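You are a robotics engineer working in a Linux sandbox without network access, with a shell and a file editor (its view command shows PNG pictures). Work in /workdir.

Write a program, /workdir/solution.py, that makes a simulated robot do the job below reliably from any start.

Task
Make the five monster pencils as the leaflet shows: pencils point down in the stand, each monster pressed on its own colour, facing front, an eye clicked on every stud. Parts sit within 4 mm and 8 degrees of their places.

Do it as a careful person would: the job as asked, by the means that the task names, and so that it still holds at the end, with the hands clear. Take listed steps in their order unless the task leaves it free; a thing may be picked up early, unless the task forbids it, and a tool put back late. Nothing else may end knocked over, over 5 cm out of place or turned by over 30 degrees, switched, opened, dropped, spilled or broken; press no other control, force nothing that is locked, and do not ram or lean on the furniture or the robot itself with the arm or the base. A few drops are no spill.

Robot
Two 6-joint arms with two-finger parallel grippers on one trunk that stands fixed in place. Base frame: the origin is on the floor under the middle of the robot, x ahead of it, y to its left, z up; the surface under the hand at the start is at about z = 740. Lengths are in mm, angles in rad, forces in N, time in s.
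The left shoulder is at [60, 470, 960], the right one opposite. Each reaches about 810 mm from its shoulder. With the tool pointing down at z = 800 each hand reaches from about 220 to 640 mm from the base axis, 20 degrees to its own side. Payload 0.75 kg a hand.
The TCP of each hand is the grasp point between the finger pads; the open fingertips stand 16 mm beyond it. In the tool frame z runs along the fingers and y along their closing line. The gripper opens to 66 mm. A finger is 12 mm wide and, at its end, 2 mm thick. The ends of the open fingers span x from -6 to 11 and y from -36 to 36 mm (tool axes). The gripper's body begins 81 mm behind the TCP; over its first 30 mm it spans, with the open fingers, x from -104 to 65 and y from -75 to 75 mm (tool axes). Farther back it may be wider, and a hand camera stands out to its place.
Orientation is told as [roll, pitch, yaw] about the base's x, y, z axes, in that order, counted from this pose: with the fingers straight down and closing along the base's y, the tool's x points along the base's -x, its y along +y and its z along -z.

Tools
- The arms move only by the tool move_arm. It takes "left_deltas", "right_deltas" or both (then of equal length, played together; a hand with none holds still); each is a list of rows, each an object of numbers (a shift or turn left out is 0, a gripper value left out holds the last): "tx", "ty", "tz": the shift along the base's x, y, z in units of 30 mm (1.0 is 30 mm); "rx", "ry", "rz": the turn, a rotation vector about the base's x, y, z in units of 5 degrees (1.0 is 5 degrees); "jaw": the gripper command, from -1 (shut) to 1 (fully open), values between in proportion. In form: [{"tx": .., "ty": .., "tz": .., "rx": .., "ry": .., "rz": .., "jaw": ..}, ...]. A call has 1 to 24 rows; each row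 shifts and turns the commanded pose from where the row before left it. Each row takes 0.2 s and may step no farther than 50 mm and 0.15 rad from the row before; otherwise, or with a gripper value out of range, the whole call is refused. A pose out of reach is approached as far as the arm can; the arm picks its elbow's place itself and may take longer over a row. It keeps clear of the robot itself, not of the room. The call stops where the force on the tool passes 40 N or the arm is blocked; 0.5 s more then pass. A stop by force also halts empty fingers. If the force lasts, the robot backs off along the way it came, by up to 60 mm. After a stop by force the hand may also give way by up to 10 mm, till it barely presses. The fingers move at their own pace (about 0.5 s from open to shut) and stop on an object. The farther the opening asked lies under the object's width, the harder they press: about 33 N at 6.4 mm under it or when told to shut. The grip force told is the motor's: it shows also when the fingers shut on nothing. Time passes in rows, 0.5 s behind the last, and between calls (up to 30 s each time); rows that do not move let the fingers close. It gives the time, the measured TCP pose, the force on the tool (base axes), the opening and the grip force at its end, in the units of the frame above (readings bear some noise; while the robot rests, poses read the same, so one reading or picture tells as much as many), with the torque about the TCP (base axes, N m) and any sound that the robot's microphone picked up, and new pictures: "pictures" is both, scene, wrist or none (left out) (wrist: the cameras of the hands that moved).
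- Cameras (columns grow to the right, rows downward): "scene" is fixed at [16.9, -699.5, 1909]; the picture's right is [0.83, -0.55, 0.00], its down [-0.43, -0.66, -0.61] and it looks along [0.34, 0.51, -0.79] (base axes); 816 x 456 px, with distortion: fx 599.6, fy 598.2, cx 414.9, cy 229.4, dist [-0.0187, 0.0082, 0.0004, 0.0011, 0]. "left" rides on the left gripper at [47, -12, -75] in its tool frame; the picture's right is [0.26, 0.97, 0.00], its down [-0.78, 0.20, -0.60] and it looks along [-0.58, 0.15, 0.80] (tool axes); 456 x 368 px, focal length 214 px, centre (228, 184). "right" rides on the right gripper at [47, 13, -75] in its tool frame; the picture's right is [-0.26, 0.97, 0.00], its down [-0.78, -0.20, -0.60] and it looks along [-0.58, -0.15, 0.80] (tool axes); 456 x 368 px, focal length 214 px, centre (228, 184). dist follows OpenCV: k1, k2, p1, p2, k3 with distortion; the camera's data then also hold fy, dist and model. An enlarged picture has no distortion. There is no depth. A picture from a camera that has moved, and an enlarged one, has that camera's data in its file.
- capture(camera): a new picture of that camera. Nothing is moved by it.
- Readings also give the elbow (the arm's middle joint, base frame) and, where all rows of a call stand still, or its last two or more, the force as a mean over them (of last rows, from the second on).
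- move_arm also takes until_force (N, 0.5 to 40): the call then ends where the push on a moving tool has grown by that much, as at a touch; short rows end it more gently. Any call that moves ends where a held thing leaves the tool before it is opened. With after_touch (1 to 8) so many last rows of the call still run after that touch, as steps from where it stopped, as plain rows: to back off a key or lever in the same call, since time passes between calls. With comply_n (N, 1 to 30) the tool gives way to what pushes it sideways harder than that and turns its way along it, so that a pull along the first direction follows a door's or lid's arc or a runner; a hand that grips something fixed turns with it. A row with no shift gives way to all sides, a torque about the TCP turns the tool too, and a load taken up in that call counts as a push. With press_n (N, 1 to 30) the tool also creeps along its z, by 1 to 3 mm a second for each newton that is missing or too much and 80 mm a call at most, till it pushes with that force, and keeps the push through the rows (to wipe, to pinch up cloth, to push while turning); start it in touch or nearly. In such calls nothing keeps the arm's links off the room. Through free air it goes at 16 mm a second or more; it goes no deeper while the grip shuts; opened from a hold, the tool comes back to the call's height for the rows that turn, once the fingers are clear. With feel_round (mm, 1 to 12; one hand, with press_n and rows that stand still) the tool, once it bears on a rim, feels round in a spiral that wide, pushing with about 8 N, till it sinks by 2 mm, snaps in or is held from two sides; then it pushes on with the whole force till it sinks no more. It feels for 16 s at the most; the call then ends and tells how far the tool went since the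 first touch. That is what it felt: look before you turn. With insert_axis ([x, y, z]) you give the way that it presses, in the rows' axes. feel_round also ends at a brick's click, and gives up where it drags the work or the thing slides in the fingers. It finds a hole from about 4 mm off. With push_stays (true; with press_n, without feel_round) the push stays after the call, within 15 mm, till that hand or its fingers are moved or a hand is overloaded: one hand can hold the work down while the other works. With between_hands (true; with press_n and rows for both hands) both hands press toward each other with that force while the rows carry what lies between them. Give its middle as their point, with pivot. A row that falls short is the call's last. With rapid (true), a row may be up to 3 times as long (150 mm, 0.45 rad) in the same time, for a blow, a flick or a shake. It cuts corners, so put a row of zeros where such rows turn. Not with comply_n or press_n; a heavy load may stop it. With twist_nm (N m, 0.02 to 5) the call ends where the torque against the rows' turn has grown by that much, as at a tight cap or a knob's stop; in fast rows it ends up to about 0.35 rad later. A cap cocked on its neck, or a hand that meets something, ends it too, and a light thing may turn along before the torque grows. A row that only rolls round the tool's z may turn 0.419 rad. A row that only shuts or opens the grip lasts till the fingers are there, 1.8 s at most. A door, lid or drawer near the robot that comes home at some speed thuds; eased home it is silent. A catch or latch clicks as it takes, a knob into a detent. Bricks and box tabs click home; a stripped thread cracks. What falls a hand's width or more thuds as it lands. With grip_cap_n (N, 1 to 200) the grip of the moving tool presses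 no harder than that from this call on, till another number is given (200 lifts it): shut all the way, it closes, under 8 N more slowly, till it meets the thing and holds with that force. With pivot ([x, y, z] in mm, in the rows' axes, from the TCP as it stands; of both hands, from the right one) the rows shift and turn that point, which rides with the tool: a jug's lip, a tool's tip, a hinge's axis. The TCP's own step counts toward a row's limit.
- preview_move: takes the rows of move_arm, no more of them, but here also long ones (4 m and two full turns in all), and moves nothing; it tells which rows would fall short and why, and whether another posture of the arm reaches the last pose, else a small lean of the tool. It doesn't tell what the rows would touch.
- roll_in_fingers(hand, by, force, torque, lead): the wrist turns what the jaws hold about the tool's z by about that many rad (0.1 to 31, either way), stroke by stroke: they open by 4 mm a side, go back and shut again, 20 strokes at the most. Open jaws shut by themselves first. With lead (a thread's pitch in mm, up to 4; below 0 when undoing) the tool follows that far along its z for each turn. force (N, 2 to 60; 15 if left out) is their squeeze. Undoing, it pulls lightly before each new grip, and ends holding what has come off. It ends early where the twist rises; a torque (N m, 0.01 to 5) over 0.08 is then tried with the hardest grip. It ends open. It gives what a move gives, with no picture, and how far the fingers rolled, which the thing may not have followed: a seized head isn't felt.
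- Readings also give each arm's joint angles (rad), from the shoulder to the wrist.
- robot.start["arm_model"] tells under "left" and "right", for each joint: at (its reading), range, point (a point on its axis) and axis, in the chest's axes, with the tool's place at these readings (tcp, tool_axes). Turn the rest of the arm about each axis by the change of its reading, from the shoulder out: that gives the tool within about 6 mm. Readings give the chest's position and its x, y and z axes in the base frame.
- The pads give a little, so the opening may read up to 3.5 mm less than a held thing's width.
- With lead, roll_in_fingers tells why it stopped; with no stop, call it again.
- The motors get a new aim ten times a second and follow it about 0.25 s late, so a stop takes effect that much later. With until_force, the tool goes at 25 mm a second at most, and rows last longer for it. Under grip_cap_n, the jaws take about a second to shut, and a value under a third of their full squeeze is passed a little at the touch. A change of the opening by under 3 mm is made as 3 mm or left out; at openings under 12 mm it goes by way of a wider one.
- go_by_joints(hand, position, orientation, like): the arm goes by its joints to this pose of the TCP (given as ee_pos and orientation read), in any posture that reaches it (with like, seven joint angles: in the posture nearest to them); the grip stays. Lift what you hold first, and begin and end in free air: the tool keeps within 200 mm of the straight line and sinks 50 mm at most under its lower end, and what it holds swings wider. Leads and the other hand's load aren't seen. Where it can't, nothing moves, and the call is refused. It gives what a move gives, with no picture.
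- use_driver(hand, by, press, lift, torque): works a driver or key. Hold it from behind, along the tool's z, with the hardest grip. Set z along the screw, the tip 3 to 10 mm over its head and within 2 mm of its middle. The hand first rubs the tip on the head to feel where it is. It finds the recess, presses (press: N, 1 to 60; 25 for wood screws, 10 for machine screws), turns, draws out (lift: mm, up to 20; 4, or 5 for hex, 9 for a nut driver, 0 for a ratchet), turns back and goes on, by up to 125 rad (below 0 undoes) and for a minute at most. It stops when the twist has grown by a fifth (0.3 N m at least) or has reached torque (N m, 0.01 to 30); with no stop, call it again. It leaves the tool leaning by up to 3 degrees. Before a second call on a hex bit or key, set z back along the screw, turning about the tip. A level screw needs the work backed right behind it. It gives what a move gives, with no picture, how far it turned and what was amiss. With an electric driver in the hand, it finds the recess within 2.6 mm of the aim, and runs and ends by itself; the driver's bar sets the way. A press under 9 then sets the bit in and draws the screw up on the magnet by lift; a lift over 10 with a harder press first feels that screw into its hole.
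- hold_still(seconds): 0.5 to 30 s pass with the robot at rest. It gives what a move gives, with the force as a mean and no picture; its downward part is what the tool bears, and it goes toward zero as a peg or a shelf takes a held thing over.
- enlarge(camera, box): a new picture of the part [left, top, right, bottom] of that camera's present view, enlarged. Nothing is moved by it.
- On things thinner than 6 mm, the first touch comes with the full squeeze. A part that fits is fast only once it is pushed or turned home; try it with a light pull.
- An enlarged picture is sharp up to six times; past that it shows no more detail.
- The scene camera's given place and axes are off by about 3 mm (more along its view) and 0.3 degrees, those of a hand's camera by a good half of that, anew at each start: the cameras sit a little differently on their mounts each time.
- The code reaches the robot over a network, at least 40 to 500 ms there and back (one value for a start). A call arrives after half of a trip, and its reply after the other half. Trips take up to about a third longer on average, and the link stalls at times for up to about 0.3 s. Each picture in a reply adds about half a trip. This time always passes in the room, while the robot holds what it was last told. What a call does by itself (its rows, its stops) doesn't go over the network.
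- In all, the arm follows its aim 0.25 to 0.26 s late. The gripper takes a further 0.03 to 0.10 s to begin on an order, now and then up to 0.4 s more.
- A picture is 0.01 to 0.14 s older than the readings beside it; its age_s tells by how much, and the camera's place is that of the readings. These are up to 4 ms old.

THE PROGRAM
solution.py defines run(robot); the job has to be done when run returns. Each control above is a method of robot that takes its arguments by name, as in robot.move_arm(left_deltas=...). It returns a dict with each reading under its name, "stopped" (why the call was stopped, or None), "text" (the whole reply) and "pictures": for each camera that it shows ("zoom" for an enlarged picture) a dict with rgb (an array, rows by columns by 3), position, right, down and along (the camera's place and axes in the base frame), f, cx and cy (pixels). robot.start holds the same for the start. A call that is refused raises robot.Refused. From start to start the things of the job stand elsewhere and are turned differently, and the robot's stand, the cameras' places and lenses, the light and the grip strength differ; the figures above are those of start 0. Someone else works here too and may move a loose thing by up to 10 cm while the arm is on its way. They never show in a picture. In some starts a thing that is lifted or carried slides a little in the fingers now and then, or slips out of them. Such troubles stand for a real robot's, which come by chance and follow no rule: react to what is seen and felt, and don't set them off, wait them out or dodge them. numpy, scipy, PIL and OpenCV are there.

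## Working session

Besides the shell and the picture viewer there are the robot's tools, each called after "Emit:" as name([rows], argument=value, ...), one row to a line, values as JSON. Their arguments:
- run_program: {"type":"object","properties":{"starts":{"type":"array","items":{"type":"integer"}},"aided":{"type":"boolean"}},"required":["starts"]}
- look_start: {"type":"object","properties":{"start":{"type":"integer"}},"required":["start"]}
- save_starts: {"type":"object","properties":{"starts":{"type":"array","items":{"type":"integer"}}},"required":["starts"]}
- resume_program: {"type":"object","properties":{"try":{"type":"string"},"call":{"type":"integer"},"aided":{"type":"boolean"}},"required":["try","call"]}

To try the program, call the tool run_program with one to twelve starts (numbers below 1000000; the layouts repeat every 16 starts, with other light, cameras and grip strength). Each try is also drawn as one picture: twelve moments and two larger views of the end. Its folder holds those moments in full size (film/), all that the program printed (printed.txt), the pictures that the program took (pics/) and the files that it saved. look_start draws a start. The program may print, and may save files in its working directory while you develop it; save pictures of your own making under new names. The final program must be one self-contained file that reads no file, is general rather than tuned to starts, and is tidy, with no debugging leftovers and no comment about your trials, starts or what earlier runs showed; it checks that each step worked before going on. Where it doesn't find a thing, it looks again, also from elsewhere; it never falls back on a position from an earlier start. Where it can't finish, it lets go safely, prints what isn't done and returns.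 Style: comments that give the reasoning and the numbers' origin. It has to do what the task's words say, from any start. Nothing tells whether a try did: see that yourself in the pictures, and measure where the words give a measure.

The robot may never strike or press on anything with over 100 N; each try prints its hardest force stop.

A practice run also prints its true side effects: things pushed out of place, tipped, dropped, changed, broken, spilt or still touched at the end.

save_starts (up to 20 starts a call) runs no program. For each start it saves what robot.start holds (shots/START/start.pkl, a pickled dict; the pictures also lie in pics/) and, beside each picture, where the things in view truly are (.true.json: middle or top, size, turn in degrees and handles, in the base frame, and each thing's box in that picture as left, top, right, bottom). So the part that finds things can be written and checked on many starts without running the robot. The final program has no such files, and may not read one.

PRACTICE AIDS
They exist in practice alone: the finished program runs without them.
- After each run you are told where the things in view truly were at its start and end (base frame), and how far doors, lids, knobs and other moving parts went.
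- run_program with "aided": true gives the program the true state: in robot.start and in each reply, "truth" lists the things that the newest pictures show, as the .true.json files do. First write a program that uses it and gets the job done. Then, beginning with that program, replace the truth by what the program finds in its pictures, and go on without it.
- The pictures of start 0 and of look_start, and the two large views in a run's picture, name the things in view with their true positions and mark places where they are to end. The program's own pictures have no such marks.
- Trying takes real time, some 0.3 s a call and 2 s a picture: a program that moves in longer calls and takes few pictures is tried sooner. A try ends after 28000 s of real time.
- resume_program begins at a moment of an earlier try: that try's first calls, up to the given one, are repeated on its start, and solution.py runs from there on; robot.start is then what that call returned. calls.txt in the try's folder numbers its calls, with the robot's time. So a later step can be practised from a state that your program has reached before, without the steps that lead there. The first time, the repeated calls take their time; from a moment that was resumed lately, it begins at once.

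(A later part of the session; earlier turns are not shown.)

```bash
cd /workdir && ls src && wc -l src/*.py && cat src/k_job.py
```

```text
a_geo.py
b_arm.py
c_cal.py
d_see.py
e_find.py
f_close.py
g_world.py
h_plan.py
i_survey.py
j_look.py
k_job.py
l_run.py
s_dev.py
t_1.py
t_10.py
t_2.py
t_3.py
t_4.py
t_5.py
t_6.py
t_7.py
t_8.py
t_9.py
t_cal.py
t_close.py
   112 src/a_geo.py
   511 src/b_arm.py
   107 src/c_cal.py
   175 src/d_see.py
   111 src/e_find.py
   178 src/f_close.py
    88 src/g_world.py
   163 src/h_plan.py
   129 src/i_survey.py
   315 src/j_look.py
   489 src/k_job.py
   103 src/l_run.py
    33 src/s_dev.py
    10 src/t_1.py
    17 src/t_10.py
    33 src/t_2.py
    17 src/t_3.py
     9 src/t_4.py
    46 src/t_5.py
    18 src/t_6.py
    24 src/t_7.py
    14 src/t_8.py
    46 src/t_9.py
    17 src/t_cal.py
    13 src/t_close.py
  2778 total
# ---------------------------------------------------------------- taking and putting down

WIDTHS = {'pencil': (3, 10), 'monster': (24, 52), 'eye': (13, 23)}      # the opening on each, least and most


def check_hold(arm):
    least, most = WIDTHS[arm.held.kind]
    if not least < arm.gap < most:
        raise Missing('the %s is not in the %s hand' % (arm.lose(), arm.name))


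def has_slid(arm):
    """Whether the held part sits otherwise than when it was gripped.

    Should this keep happening, the light is the likelier cause; then the touch has to tell.
    """
    check_hold(arm)
    _, alike, unmoved = Imprint(arm, arm.imprint.centre, arm.held.kind).since(arm.imprint)
    return unmoved < min(alike, max(0.8 * alike, 0.18)) and arm.rig.failures < 6


def close_in(arm, part, grip, R):
    """Bring the open fingers round a part. Gives its imprint there, unless it is a pencil.

    On the last stretch the hand may stray by 2 without the readings showing it, and an eye would
    be turned by the pad that met it first. Its pupil shows that error, where it is in sight.
    """
    for _ in range(3):
        arm.settle(grip.at, part.place, R, (0.6, 0.6, 1, 0.025, 0.025, 0.025), 6)
        imprint = part.kind != 'pencil' and Imprint(arm, arm.local(part.place), part.kind)
        if part.kind != 'eye' or part.fallen():
            break
        expected = arm.local(part.place + part.axes @ PUPIL)
        pupil = sight_pupil(imprint.view, expected, 4.5)
        stray = (pupil.point - expected) * (pupil.score > 0.6)
        log('   stray', stray, pupil.score, 'left', arm.local(part.place) + stray - grip.at)  #dev
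        part.move(arm.where(imprint.centre + stray), part.axes)
        if (np.abs(imprint.centre + stray - grip.at) < (1.6, 0.9, 1.6)).all() or not stray.any():
            break
    return imprint


def grasp(arm, part, grip):
    """Come at a part from above, measure it with this hand's camera and grip it."""
    p, R = grip.pose(part.place, part.axes)
    out, part.known = way_out(R), False
    arm.rig.grips.append((arm, grip))
    arm.rig.other(arm).park()
    if arm.gap < OPEN - 4:
        arm.fingers(OPEN)
    if part.kind == 'pencil':
        arm.travel(arm.joints(p + LIFT * UP, R), hold=2)
        inspect_pencil(arm.rig.kept(arm.view(arm.picture())), part, part.axes[:, 1])  #dev
        #final inspect_pencil(arm.view(arm.picture()), part, part.axes[:, 1])
    elif part.kind == 'eye':
        part.move(sight_twice(arm, p + 36 * out, R, part.place, sight_ball, 12), part.axes)
    elif part.fallen():     # the wide open fingers find it
        arm.travel(arm.joints(p + LIFT * out, R), hold=1)
    else:
        top = sight_twice(arm, p + LIFT * out, R, part.place + FLANGE * UP,
                          lambda view, guess, reach: sight_crown(view, part, guess, reach)[0], 12)
        part.move(top - FLANGE * UP, part.axes)
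    p, R = grip.pose(part.place, part.axes)
    arm.slide(p + 28 * out, R, jaw=grips_for(part.kind)[2], hold=1)
    arm.settle(grip.at, part.place + 25 * out, R, (1.5, 1.5, 5, 0.04, 0.04, 0.04), 2)
    arm.slide(p + 6 * out, R, step=6, hold=1)
    before = close_in(arm, part, grip, R)
    was = arm.local(part.place)
    arm.fingers(0)
    shift, alike = np.zeros(3), 1.
    if before:      # the pads push it a little, or the hand
        arm.imprint = Imprint(arm, before.centre, part.kind)
        shift, alike, _ = arm.imprint.since(before)
        log('   readings say', arm.local(part.place) - was, 'picture', shift)  #dev
        if part.kind == 'eye':
            part.move(arm.where(was + shift), part.axes)
    log('   gripped', part, arm.gap, was - grip.at, arm.local(part.place) - grip.at, gap_to_truth(arm.rig, part))  #dev
    arm.hold(part)
    arm.origin, arm.rig.heard = (part.place, part.axes), ''
    if part.kind != 'eye':
        arm.grip.at[1] = 0      # the pads have centred it
    check_hold(arm)
    if part.kind == 'eye' and (norm(shift) > 3.5 or alike < 0.2):
        let_go(arm)
        raise Trouble('the eye turned as the fingers closed')


def take(arm, part, grip):
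    grasp(arm, part, grip)
    start, R = part.place, arm.pose()[1]
    if part.kind == 'monster':      # it jams on its peg unless it is drawn off upright
        arm.draw(arm.grip.at, UP, 26)
    arm.slide(start + LIFT * UP - R @ arm.grip.at, R, step=8, hold=1)
    check_hold(arm)
    log('   lifted', part.place - start, gap_to_truth(arm.rig, part))  #dev


def let_go(arm, friction=None):
    """Ease off, open, and draw the hand up; by the readings while the fingers are beside the part."""
    at, part = arm.grip.at, arm.held
    if friction is not None:
        arm.relax(at, friction)
    log('   relaxed', part.place, np.degrees(heading(part.axes[:, 0])), arm.force, arm.gap, gap_to_truth(arm.rig, part))  #dev
    arm.lose()
    arm.fingers(min(arm.gap + (6 if part.kind == 'eye' else 18), OPEN))
    log('   opened', arm.where(at) - part.place, arm.gap, gap_to_truth(arm.rig, part))  #dev
    if part.kind == 'pencil' and part.placed:
        arm.retreat(-45 * arm.pose()[1][:, 2])
        return
    out = way_out(arm.pose()[1])
    arm.draw(at, out, 12)
    arm.retreat((28 if part.kind == 'eye' else 55) * out)


def hover(arm, point, target, R, height):
    """Bring a point of the tool over a target, leaning so that the wrist can rest on the way down."""
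    start = rotation(-arm.drift(point) * height) @ R
    arm.slide(target + height * UP - start @ point, start, step=8, hold=1)
    return start


def touch_down(arm, point, target, R, free, depth, most, aside):
    """Lower a point of the tool through a target, to `depth` under it or till it bears with `most` N.

    Down to `free` over the target nothing can touch, so the lag there is friction alone; it goes
    lower only once it is within `aside` of the line, and slowly. Gives that friction.
    """
    drift = arm.drift(point)
    if norm(arm.where(point) - target) > free + 18:
        hover(arm, point, target, R, free + 22)
    lags, waited = [], 0
    for _ in range(40):
        off, before = arm.where(point) - target, arm.lag(point)
        wait = free < off[2] < free + 3 and norm(off[:2]) > aside and waited < 4
        waited += wait
        sink = 0.1 if wait else 2.5 if -10 < off[2] < free + 9 else 5
        arm.nudge(point, target, rotation(-drift * max(off[2] - sink, 0)) @ R, (aside, aside, 1, 0.025, 0.025, 0.03), sink)
        height, lag = arm.where(point)[2] - target[2], arm.lag(point)
        if free < height < off[2] - 1 or not lags and height < off[2] - 1:
            lags += [before, lag]
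        log('    down', arm.where(point) - target, np.degrees(turn_between(R, arm.pose()[1])), 'lag', arm.lag(point), arm.force)  #dev
        usual = max(lags if lags and height < free + 6 else lags + [17])    # 17 is the most of any posture
        if arm.rig.clicked() or height < -depth or lag > usual + most:
            break
    return max(lags, default=0.)


def press(arm, point, target, R, friction, aside, depth):
    """Press on through a target till a snap is heard: with 26 N at most, and no deeper than `depth`."""
    for _ in range(24):
        if (arm.rig.clicked() or arm.lag(point) > friction + 26 or arm.force[2] > 32
                or arm.where(point)[2] < target[2] - depth):
            break
        if arm.held.kind == 'eye' and arm.lag(point) > friction + 12 and has_slid(arm):     # it would roll over
            break
        arm.nudge(point, target, R, (aside, aside, 1, 0.015, 0.015, 0.015), 4)
        log('    press', arm.where(point) - target, np.degrees(turn_between(R, arm.pose()[1])), 'lag', arm.lag(point), arm.force)  #dev
    log('   CLICK' if arm.rig.clicked() else '   NO CLICK', arm.where(point) - target)  #dev


def round_about(rig, R, far, first):
    """Where to aim in six tries: the `first` at the measured spot, four `far` to its sides, the rest at it again.

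    Each further attempt begins at another side.
    """
    closing = far * turn(2, 2. * rig.failures) @ unit(R[:, 1] * [1, 1, 0])
    sides = [np.cross(UP, closing), -np.cross(UP, closing), closing, -closing]
    return [np.zeros(3)] * first + sides + [np.zeros(3)] * (2 - first)


def withdraw(arm, point, friction, target, over):
    """Take a part that has not gone in back to `over` the target. It may yet click as the push eases."""
    log('   BLOCKED')  #dev
    arm.relax(point, friction)
    arm.draw(point, UP, target[2] + over - arm.where(point)[2])
    check_hold(arm)


def brings_along(arm, point, friction, monster):
    """A snap may go unheard, so try a pressed eye with a light pull: if it is fast, the monster rises too."""
    observer = face(arm.rig, monster.place, (-20, -10, 0), anyhow, [monster])
    arm.relax(point, friction)
    before = Imprint(observer, observer.local(monster.place), 'monster')
    arm.draw(point, UP, 5)
    shift, alike, _ = Imprint(observer, before.centre, 'monster').since(before)
    risen = observer.pose()[1][2] @ shift
    log('   pull', risen, alike)  #dev
    observer.park()
    return alike > 0.25 and risen > 3


def square_up(arm, foot, R, monster):
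    """With an eye on its pin, turn it to face as its two-eyed monster now does. Gives the tool's axes.

    A pin 11 off the middle finds its way into the eye by turning the monster, 5 degrees for each
    mm that the aim was off, and the click would fix the eye askew by that much.
    """
    rig, wish = arm.rig, toward(heading(monster.axes[:, 0]), 2, 0.9)
    own = [monster, *monster.eyes.values(), rig.world.pencils[monster.colour]]
    try:
        observer = face(rig, monster.place - 10 * UP, (-16, -8, 0), wish, own + [arm.held], (14, -70))
    except Unseen:
        return R
    turned = sight_turned(observer, monster)
    observer.park()
    swing, place = turn(2, 0.85 * turned), arm.where(foot)      # the look is good to 2 degrees, so not all the way
    p = place - swing @ R @ foot
    if abs(turned) < 0.075 or rig.clicked() or arm.clearance(arm.joints(p, swing @ R), arm.obstacles(own))[0] < 0:
        return R
    arm.slide(p, swing @ R, step=4, hold=1)
    log('    square', arm.where(foot) - place, np.degrees(turn_between(swing @ R, arm.pose()[1])), 'lag', arm.lag(foot), true(rig, 'monster', monster.place))  #dev
    monster.move(monster.place, swing @ monster.axes)
    return swing @ R


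def put_down(arm, place, axes):
    """Set the held part down on the mat and let go of it."""
    part, (p, R) = arm.held, arm.grip.pose(place, axes)
    arm.rig.other(arm).park()
    arm.travel(arm.joints(p + LIFT * UP, R), hold=1)
    check_hold(arm)
    let_go(arm, touch_down(arm, arm.grip.at, place, R, 6, 8, 3, 1.5))
    part.move(place, axes)


def fetch(rig, part, placing):
    """Get a part into a hand that can place it, by way of the mat if need be. Gives the arm."""
    for _ in range(6):
        if part.kind != 'pencil' and not part.known:
            inspect_loose(rig, part)
        arm, grip, stop = choose(rig, part, placing)
        take(arm, part, grip)
        if stop is None:
            return arm
        put_down(arm, *stop)
    raise Trouble('no hand can bring the %s to its place' % part)


def fetch_turned(rig, part, place, turned, extra, solids, rise):
    """Fetch a part that may go to its place with any of the `turned` axes, each at an extra cost.

    Gives the arm, and the axes that suit the grip it got.
    """
    placing = np.min([efforts(rig, part.kind, place, axes, solids, rise) + e for axes, e in zip(turned, extra)], 0)
    arm = fetch(rig, part, placing)
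    costs = [effort(arm, arm.grip.only(None), place, axes, solids, grips_for(part.kind)[2], rise)[0] for axes in turned]
    return arm, turned[np.argmin(costs + extra)]


# ---------------------------------------------------------------- the leaflet's steps

def stand_pencil(rig, pencil):
    """Stand a pencil in its hole, turned by a multiple of 30 degrees.

    Only so does a flat side of it lie against a flat of the hole. From any other turn it would
    slowly roll there under its monster's weight, and take the monster's face along.
    """
    world, turns = rig.world, np.radians([-60, -30, 0, 30])
    rise = PENCIL_LENGTH / 2 - HOLE_DEPTH       # of a standing pencil's middle over its hole
    home = world.hole(pencil.colour) + rise * UP
    arm, axes = fetch_turned(rig, pencil, home, turn(2, turns), np.abs(turns), world.solids([pencil]), 78)
    arm.travel(arm.joints(*arm.grip.pose(home + 78 * UP, axes)), hold=1)
    for _ in range(2):
        check_hold(arm)
        hole = sight_hole(arm, pencil)
        rig.other(arm).park()
        point, R = arm.grip.at - PENCIL_LENGTH / 2 * arm.grip.axes[:, 2], axes @ arm.grip.axes.T
        friction = touch_down(arm, point, hole, R, 3, HOLE_DEPTH - 9, 7, 1)
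        log('   depth', arm.where(point) - hole)  #dev
        if arm.where(point)[2] < hole[2] - 25:      # from there it slides home by itself
            break
        withdraw(arm, point, friction, hole, 24)
    else:
        raise Trouble('the %s does not go into its hole' % pencil)
    check_hold(arm)
    pencil.placed = True
    let_go(arm, friction)
    pencil.move(home, np.eye(3))


def leaning(hole, point):
    """The lean of a pencil whose line passes a point. It rocks about a spot 25 down its hole, by up to 5 degrees."""
    swing = np.cross(UP, unit(point - hole + 25 * UP))
    return rotation(swing * 0.087 / max(norm(swing), 0.087))


def note_top(world, pencil, top):
    axes = leaning(world.hole(pencil.colour), top)
    pencil.move(top - PENCIL_LENGTH / 2 * axes[:, 2], axes)


def check_pencil(rig, pencil):
    """Its end has to show over its hole."""
    top = rig.world.pencil_top(pencil.colour)
    seen = sight_top(face(rig, top, (-60, -50, -40), from_above, [pencil]).zoom(top, 36), pencil.colour, top, 20)
    log('   top', seen.point - top, seen.score, true(rig, 'pencil', pencil.place))  #dev
    if seen.score < 0.22:
        raise Missing('the %s is not seen in its hole' % pencil)
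    note_top(rig.world, pencil, seen.at_height(top[2]))
    pencil.checked = True


def press_monster(rig, monster):
    """Press a monster on. Where no arm reaches so, it goes on turned by one flat and is set right afterward."""
    world, pencil, turns = rig.world, rig.world.pencils[monster.colour], np.radians([-30, 0, 30])
    upright, top = world.pencil_top(pencil.colour), pencil.place + PENCIL_LENGTH / 2 * pencil.axes[:, 2]
    arm, axes = fetch_turned(rig, monster, upright, world.front() @ turn(2, turns), 3 * (turns != 0),
                             world.solids([monster, pencil]), 66)
    p, R = arm.grip.pose(top + (34 - SOCKET) * UP, axes)
    log('   yaw', np.degrees(heading(axes[:, 0])))  #dev
    try:
        for aside in round_about(rig, R, 1.7, 1):
            top = sight_twice(arm, p, R, top, lambda view, guess, reach: sight_top(view, pencil.colour, guess, reach), 18)
            note_top(world, pencil, top)
            log('   hover', top - upright, aside, gap_to_truth(rig, monster), true(rig, 'pencil', pencil.place))  #dev
            if has_slid(arm):
                raise Trouble('the %s has slid in the fingers' % monster)
            socket = arm.grip.at + SOCKET * arm.grip.axes[:, 2]
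            arm.settle(socket, top + 17 * UP, hover(arm, socket, top, R, 21), (1.5, 1.5, 5, 0.025, 0.025, 0.03), 3)
            sight_socket(arm, pencil)
            socket = arm.grip.at + SOCKET * arm.grip.axes[:, 2]
            friction = touch_down(arm, socket, top + aside, R, 3, 9, 5, 0.5)
            if arm.where(socket)[2] < top[2] - 5:
                # A leaning pencil would be wedged in its hole, so the push brings it half way upright.
                press(arm, socket, np.r_[(top + upright)[:2] / 2, top[2]] + aside, R, friction, 1.2, 38)
            if not rig.clicked() and arm.where(socket)[2] < top[2] + SOCKET + 1 and not has_slid(arm):
                rig.heard += 'snap'     # so deep it is home, even if the snap went unheard
            if not rig.clicked():
                withdraw(arm, socket, friction, top, 12)
            if rig.clicked():
                break
        else:
            raise Trouble('the %s does not click onto its pencil' % monster)
    finally:
        monster.placed = pencil.checked = rig.clicked()
    let_go(arm, friction)


def check_eyes(rig, monster):
    """See that a monster sits on its pencil with all its eyes so far."""
    above = inspect_monster(rig, monster)
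    for stud in list(monster.eyes):
        eye = monster.eyes[stud]  #dev
        ball = sight_seated(above, monster, stud, 7)
        pupil = sight_pupil(above, ball.point + monster.axes @ PUPIL, 6); b = ball.at_height(eye.place[2]) - pupil.at_height(eye.place[2] + PUPIL[2]); log('   has eye', ball.score, pupil.score, np.degrees(heading(b)), norm(b[:2]), true(rig, 'eye', eye.place))  #dev
        if ball.score < 0.18 and sight_stud(above, monster.colour, monster.stud(stud), 5).score > 0.35:
            rig.world.eyes.remove(monster.eyes.pop(stud))
            raise Trouble('the %s has lost an eye' % monster)


def handling(rig, monster, shift):
    """The cost of each arm and grip for turning a monster on its pencil to the front, and shifting it."""
    world, own = rig.world, [monster, rig.world.pencils[monster.colour]]
    solids, others = world.solids(own), world.solids([*own, *monster.eyes.values()])
    # The shut fingers, too, have to pass its eyes.
    shut = [effort(arm, grips_for('monster')[0], monster.place, monster.axes, solids, 34, 0) for arm in rig.arms]
    return (2 * dislike(rig, 'monster') + shut + efforts(rig, 'monster', monster.place, monster.axes, solids)
            + efforts(rig, 'monster', monster.place + shift, world.front(), others))


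def set_right(rig, monster, attempt, most_lean=None):
    """Look at a monster on its pencil. Grip it and set it right if it is turned, or leans by over so many degrees.

    Gives whether that was needed. Top-heavy as it is, a pencil works its point to the far side of
    its loose hole, till it leans by 5 degrees with its middle 4.5 off. It can't stand free, but
    its monster can be brought to 3.5 beyond the upright: then the rim has levered the point back
    to the middle, and it rests on that rim with a lean of about 1 degree.
    """
    check_eyes(rig, monster)
    askew, lean = rig.world.askew(monster), sight_lean(rig, monster) if most_lean else np.zeros(3)
    shift = -lean * (PENCIL_LENGTH - HOLE_DEPTH + (1.2 + 3.5) / (norm(lean) + 1e-9))       # at the rim it is 1.2 off
    costs = handling(rig, monster, shift)
    log('   costs', costs.min())  #dev
    if lean.any() and (np.degrees(norm(lean)) < most_lean or costs.min() > 8):     # a hard grip may do more harm
        lean = shift = np.zeros(3)
        costs = handling(rig, monster, shift)
    # The task allows 8 degrees of turn, and the look is good to 1.5.
    if not lean.any() and np.degrees(abs(askew)) < (4.2 + 0.8 * attempt if costs.min() < 8 else 6.5):
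        return False
    arm, grip = cheapest(rig, monster, costs)
    grasp(arm, monster, grip)
    beyond = np.clip(-0.7 * askew, -0.09, 0.09) * (attempt > 0 and abs(askew) > 0.07)     # what is left has sprung back
    place = monster.place + shift
    R = rotation(0.8 * np.cross(lean, UP)) @ turn(2, beyond) @ rig.world.front() @ arm.grip.axes.T
    arm.slide(place - R @ arm.grip.at, R, step=6, hold=1)
    log('    turn', shift, monster.place - place, np.degrees(turn_between(R, arm.pose()[1])), arm.force)  #dev
    arm.settle(arm.grip.at, place, R, (1, 1, 2, 0.025, 0.025, 0.012), 4)
    let_go(arm)
    return True


def turn_front(rig, monster, most_lean=None):
    """Set a monster right till a look finds it so; its lean is tried twice at the most."""
    for attempt in range(5):
        if not set_right(rig, monster, attempt, most_lean if attempt < 2 else None):
            monster.checked = True
            return
    raise Trouble('the %s does not stay facing front' % monster)


def seating(rig, monster, stud, beside):
    """The cost of each arm and grip for an eye on a stud, with eyes on the studs `beside` it.

    There the fingers open by 6 only, not by the 9 to spare that they are reckoned with.
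    """
    solids = rig.world.solids([monster, *monster.eyes.values()])
    solids += [solid(monster.stud(k) + EYE_HEIGHT * UP, radius=EYE_RADIUS - 3) for k in beside]
    return efforts(rig, 'eye', monster.stud(stud) + EYE_HEIGHT * UP, monster.axes, solids, 32)


def press_eye(rig, monster):
    """Click an eye on a bare stud, with its pupil to the front.

    Two eyes are only 4 apart, too little for a finger: the stud that is easier to get at beside
    an eye is left for last. The eye that suits it best is taken.
    """
    world, bare = rig.world, monster.bare_studs()
    if rig.failures < 2:        # each press may turn it a little
        inspect_monster(rig, monster)
    loose = {eye: taking(rig, eye) for eye in world.eyes if not eye.placed}
    if not loose:
        raise Missing('no loose eye is to be seen')
    if len(bare) == 2:
        fetching = np.minimum(np.min(list(loose.values()), 0), 4 + dislike(rig, 'eye'))
        bare.sort(key=lambda first: np.min(fetching + seating(rig, monster, 1 - first, [first])))
    stud, placing = bare[0], seating(rig, monster, bare[0], list(monster.eyes))
    while True:
        eye = min(loose, key=lambda eye: min(np.min(loose[eye] + placing), 4 + loose[eye].min()) + 8 * eye.doubt)
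        if eye.known:
            break
        inspect_loose(rig, eye)
        loose[eye] = taking(rig, eye)
    arm = fetch(rig, eye, placing)

    def sight(view, guess, reach):
        from_crown = monster.stud(stud) - monster.place - FLANGE * UP
        crown, angle = sight_crown(view, monster, guess - from_crown, reach)
        return sight_stud(view, monster.colour, crown.point + turn(2, angle) @ from_crown, 4)

    foot = arm.grip.at - EYE_HEIGHT * arm.grip.axes[:, 2]
    try:
        for aside in round_about(rig, monster.axes @ arm.grip.axes.T, 1.8, 2):
            p, R = arm.grip.pose(monster.stud(stud) + (EYE_HEIGHT + 32) * UP, monster.axes)
            flange = sight_twice(arm, p, R, monster.stud(stud), sight, 16)
            monster.move(monster.place + flange - monster.stud(stud), monster.axes)
            log('   hover', stud, aside, gap_to_truth(rig, eye), gap_to_truth(rig, monster))  #dev
            if has_slid(arm):
                raise Trouble('the eye has slid in the fingers')
            R = leaning(world.hole(monster.colour), monster.place) @ R      # it clicks only if square to its stud
            target = flange + aside
            friction = touch_down(arm, foot, target, R, 7, 0, 4, 0.4)
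            if arm.where(foot)[2] < flange[2] + 3:      # an eye that bears higher stands on the pin, which is 5 high
                log('   at', gap_to_truth(rig, eye), gap_to_truth(rig, monster))  #dev
                if monster.colour in TWO_EYED and not rig.clicked():
                    R = square_up(arm, foot, R, monster)
                press(arm, foot, target, R, friction, 0.7, 5)
                if not rig.clicked() and brings_along(arm, foot, friction, monster):
                    press(arm, foot, target, R, friction, 0.7, 5)
                    rig.heard += 'snap'
            if not rig.clicked():
                withdraw(arm, foot, friction, flange, 14)
            if rig.clicked():
                break
        else:
            raise Trouble('the eye does not click onto the %s' % monster)
    finally:
        eye.placed = monster.checked = rig.clicked()
        if eye.placed:
            monster.eyes[stud], monster.finished = eye, False
    let_go(arm, friction)
    ball = sight_seated(arm.zoom(eye.place, 44), monster, stud, 14)
    log('   left', ball.point - eye.place, ball.score, gap_to_truth(rig, eye), true(rig, 'monster', monster.place), true(rig, 'eye', eye.place))  #dev
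    monster.checked = ball.score > 0.2 and 'pop' not in rig.heard
    if monster.checked:
        monster.move(monster.place + (ball.point - monster.stud(stud)) * [1, 1, 0], monster.axes)


def straighten(rig, monster):
    """Pressing the eyes on may have turned it, and by now it leans. This is tried once; the last look follows."""
    monster.straightened = True
    set_right(rig, monster, 0, 2)


def check_finished(rig, monster):
    """At a lean of 2.8 degrees the pencil's middle is 3 off; that leaves 1 for the time to come."""
    turn_front(rig, monster, 2.8)
    monster.finished = True
```

```bash
cd /workdir && cat src/l_run.py src/s_dev.py && diff /tmp/src_045/j_look.py src/j_look.py; ls src/t_* dev
```

```text
# ---------------------------------------------------------------- the whole job

def undone(world):
    """What is left to do, in the leaflet's order: the step, its part and words for it.

    A monster that has turned since it was set may go on creeping, so it gets its last look last.
    """
    pencils, monsters = world.pencils.values(), world.monsters.values()
    return ([(check_pencil, p, 'may not stand in its hole') if p.placed else (stand_pencil, p, 'is not in the stand')
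             for p in pencils if not p.checked]
            + [(turn_front, m, 'may not face front') if m.placed else (press_monster, m, 'is not on its pencil')
               for m in monsters if not m.checked]
            + [(press_eye, m, 'lacks an eye') for m in monsters for _ in m.bare_studs()]
            + [(straighten, m, 'may lean') for m in monsters if not m.straightened]
            + [(check_finished, m, 'may not face front')
               for m in sorted(monsters, key=lambda m: world.surveyed and abs(world.askew(m))) if not m.finished])


def back_off(arm):
    """From wherever a step ended, get the hand up into free air, leaving what is already placed."""
    if arm.held and arm.held.placed:
        let_go(arm)
    elif arm.clearance(arm.q, arm.obstacles())[0] < 12:
        if not arm.held:
            arm.fingers(min(arm.gap + 6, OPEN))
        arm.draw(np.zeros(3), UP if arm.held else way_out(arm.pose()[1]), 45)


def empty(arm):
    """Put a pencil back where it lay, and anything else on the mat, well away from the stand."""
    world, part = arm.rig.world, arm.held
    if part:
        def cost(stop):
            place, axes = stop
            return (effort(arm, arm.grip.only(None), place + 3 * UP, axes, world.solids([part]), arm.gap + 12)[0]
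                    + (place - world.holes[2]) @ world.front()[:, 0] / 50)

        put_down(arm, *(arm.origin if part.kind == 'pencil' else min(stops(world, part), key=cost)))


def recover(rig, missing):
    """After trouble: get clear and empty the hands. If a thing is missing or the trouble recurs, look all over."""
    for action, arm in itertools.product((back_off, empty), rig.arms):
        action(arm)
    if rig.world.surveyed and (missing or rig.failures % 3 == 0):
        survey_again(rig)


def finish(rig):
    """Leave the hands empty and drawn back, as far as that can be done."""
    for arm in rig.arms:
        for action in back_off, empty, Arm.park:
            try:
                action(arm)
            except SETBACKS as trouble:
                print('While finishing:', trouble)


def work(rig):
    """Take step after step. After trouble a step is tried again in another way, twelve times at the most.

    A part that was felt or heard to go home holds up the rest for four failed looks at the most.
    """
    failed, troubles, unproven = defaultdict(list), [], []
    while rig.failures < 12 and len(troubles) < 60 and undone(rig.world):
        try:
            if rig.failures:
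                recover(rig, isinstance(troubles[-1], Missing))
            if not rig.world.surveyed:
                first_survey(rig)
            step, part, _ = task = undone(rig.world)[0]
            rig.failed, rig.grips = failed[step, part], []
            rig.tag = '%s %s' % (step.__name__[6:], part.colour); checkpoint(rig, '%d' % rig.calls); log('==', step.__name__, part, 'time', rig.time, 'failures', rig.failures)  #dev
            if rig.failures < 4 or step not in (check_pencil, turn_front, check_finished):
                step(rig, part)
            else:
                part.checked, part.finished = True, step is check_finished
                unproven += [task] * part.finished
                log('WAIVED')  #dev
            rig.failed.clear()
        except SETBACKS as trouble:
            print('Trouble:', trouble)
            log('TROUBLE', trouble, rig.calls)  #dev
            if not isinstance(trouble, Trouble): import traceback; log(traceback.format_exc()); print('CRASH')  #dev
            troubles.append(trouble)
            rig.failed.append(rig.grips)
            rig.grips = []
            if rig.failures > 7 or len(troubles) > 16 or rig.time > 9000: break  #dev
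        except Exception:  #dev
            import traceback; log(traceback.format_exc()); print('CRASH'); return  #dev
    finish(rig)
    for _, part, words in unproven + undone(rig.world):
        log('Not done: the %s %s.' % (part, words))  #dev
        #final print('Not done: the %s %s.' % (part, words))
    if not unproven + undone(rig.world):
        print('The five monster pencils are made.')


def run(robot):
    work(restore(robot, BLOB) if robot.start['time'] > 1 else Rig(robot, World()))  #dev
    #final work(Rig(robot, World()))


def checkpoint(rig, name):  #dev
    robot, rig.robot = rig.robot, None  #dev
    import io  #dev
    class P(pickle.Pickler):  #dev
        def persistent_id(s, o): return o.__name__ if isinstance(o, type) and o in (Rig, Arm, World, Part, Grip) else None  #dev
    def flat(o):  #dev
        return dict(o.__dict__)  #dev
    parts = rig.world.parts(); W = flat(rig.world)  #dev
    for k in ('pencils', 'monsters', 'eyes'): W.pop(k)  #dev
    A = [{**flat(a), 'rig': None, 'held': parts.index(a.held) if a.held else None, 'grip': a.grip and tuple(a.grip), 'imprint': None} for a in rig.arms]  #dev
    pickle.dump((rig.calls, W, [{**flat(p), 'eyes': {k: parts.index(e) for k, e in p.eyes.items()}} for p in parts], A, getattr(rig, 'memo', {})), open('ck_%s.pkl' % name, 'wb')); rig.robot = robot  #dev
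    log('CHECKPOINT', name, rig.calls)  #dev
def restore(robot, blob):  #dev
    import base64  #dev
    calls, W, P, A, memo = pickle.loads(base64.b64decode(blob)); w = World(); w.__dict__.update(W); parts = []  #dev
    for d in P:  #dev
        p = Part.__new__(Part); p.__dict__.update(d); parts.append(p)  #dev
        if p.kind == 'eye': w.eyes.append(p)  #dev
        else: getattr(w, p.kind + 's')[p.colour] = p  #dev
    for p in parts: p.eyes = {k: parts[i] for k, i in getattr(p, 'eyes', {}).items()}; p.doubt = getattr(p, 'doubt', 0.); p.known = getattr(p, 'known', False); p.finished = getattr(p, 'finished', False); p.checked = getattr(p, 'checked', p.placed)  #dev
    w.surveyed = True  #dev
    rig = Rig.__new__(Rig); rig.robot, rig.world, rig.calls, rig.truth, rig.nviews, rig.tag, rig.memo, rig.heard = robot, w, calls, robot.start.get('truth'), 0, '', memo, ''  #dev
    rig.time, rig.failed, rig.grips = 0, [], []; w.plain_pupil = getattr(w, 'plain_pupil', 0) or 0.45  #dev
    rig.arms = tuple(Arm.__new__(Arm) for a in A)  #dev
    for a, d in zip(rig.arms, A): a.__dict__.update(d); a.rig = rig; a.held = None if d['held'] is None else parts[d['held']]; a.grip = d['grip'] and Grip(*d['grip'])  #dev
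    return rig  #dev
def true(rig, kind, p):  #dev
    T = [t for t in rig.truth or [] if t['name'].endswith(kind)]  #dev
    if not T: return None  #dev
    t = min(T, key=lambda t: norm(np.array(t['centre']) - p)); return t['centre'], t['yaw'] + 90, t['tilt']  #dev
def gap_to_truth(rig, part):  #dev
    t = true(rig, part.kind, part.place)  #dev
    return t and norm(part.place - t[0]) < 30 and ('T', part.place - t[0], round(np.degrees(heading(part.axes[:, 0])) - t[1]), t[2])  #dev
274a275,296
> def sight_lean(rig, monster):
>     """How the pencil under a monster leans, as the level part of its direction; zero if that isn't plain.
> 
>     From the front's left and its right, two points of the shaft each give a plane that it lies in.
>     """
>     colour, planes = monster.colour, []
>     ends = np.array([monster.place - 45 * UP, rig.world.hole(colour) + 14 * UP])
>     for azimuth in heading(rig.world.front()[:, 0]) + np.array([-0.7, 0.7]):
>         try:
>             observer = face(rig, ends.mean(0), (-24, -16, -8), toward(azimuth, 3), [monster, rig.world.pencils[colour]], (33, -33))
>         except Unseen:
>             return np.zeros(3)
>         view = observer.zoom(ends.mean(0), 54)
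>         high, low = (sight_shaft(view, colour, end, 15) for end in ends)
>         log('   plane', np.degrees(heading(ends[0] - view.place)), norm(ends[0] - view.place), high.score, low.score)  #dev
>         planes.append(unit(np.cross(high.point - view.place, low.point - view.place)) * (min(high.score, low.score) > 0.3))
>     way = np.cross(*planes)
>     log('   LEAN', np.degrees(way / way[2])[:2], 'M', ((way / way[2])[:2]) * (125 + 1.2 / norm((way / way[2])[:2])), true(rig, 'monster', monster.place))  #dev
>     # The planes have to cross at 30 degrees or more, and the hole allows no lean over 6.
>     return way / way[2] - UP if abs(way[2]) > max(0.5, 7 * norm(way[:2])) else np.zeros(3)
> 
> 
src/t_1.py
src/t_10.py
src/t_2.py
src/t_3.py
src/t_4.py
src/t_5.py
src/t_6.py
src/t_7.py
src/t_8.py
src/t_9.py
src/t_cal.py
src/t_close.py

dev:
ba.py
base0.py
comp.py
ed.py
fake.py
fake2.py
fakeall.sh
fit.py
hand.py
kin0.py
lib1.py
lib2.py
meas.py
off.py
sfm.py
show.py
sum.sh
sv.py
t1.py
t2.py
t3.py
t4.py
t5.py
t6.py
t7.py
t8.py
t9.py
u.py
vis1.py
```

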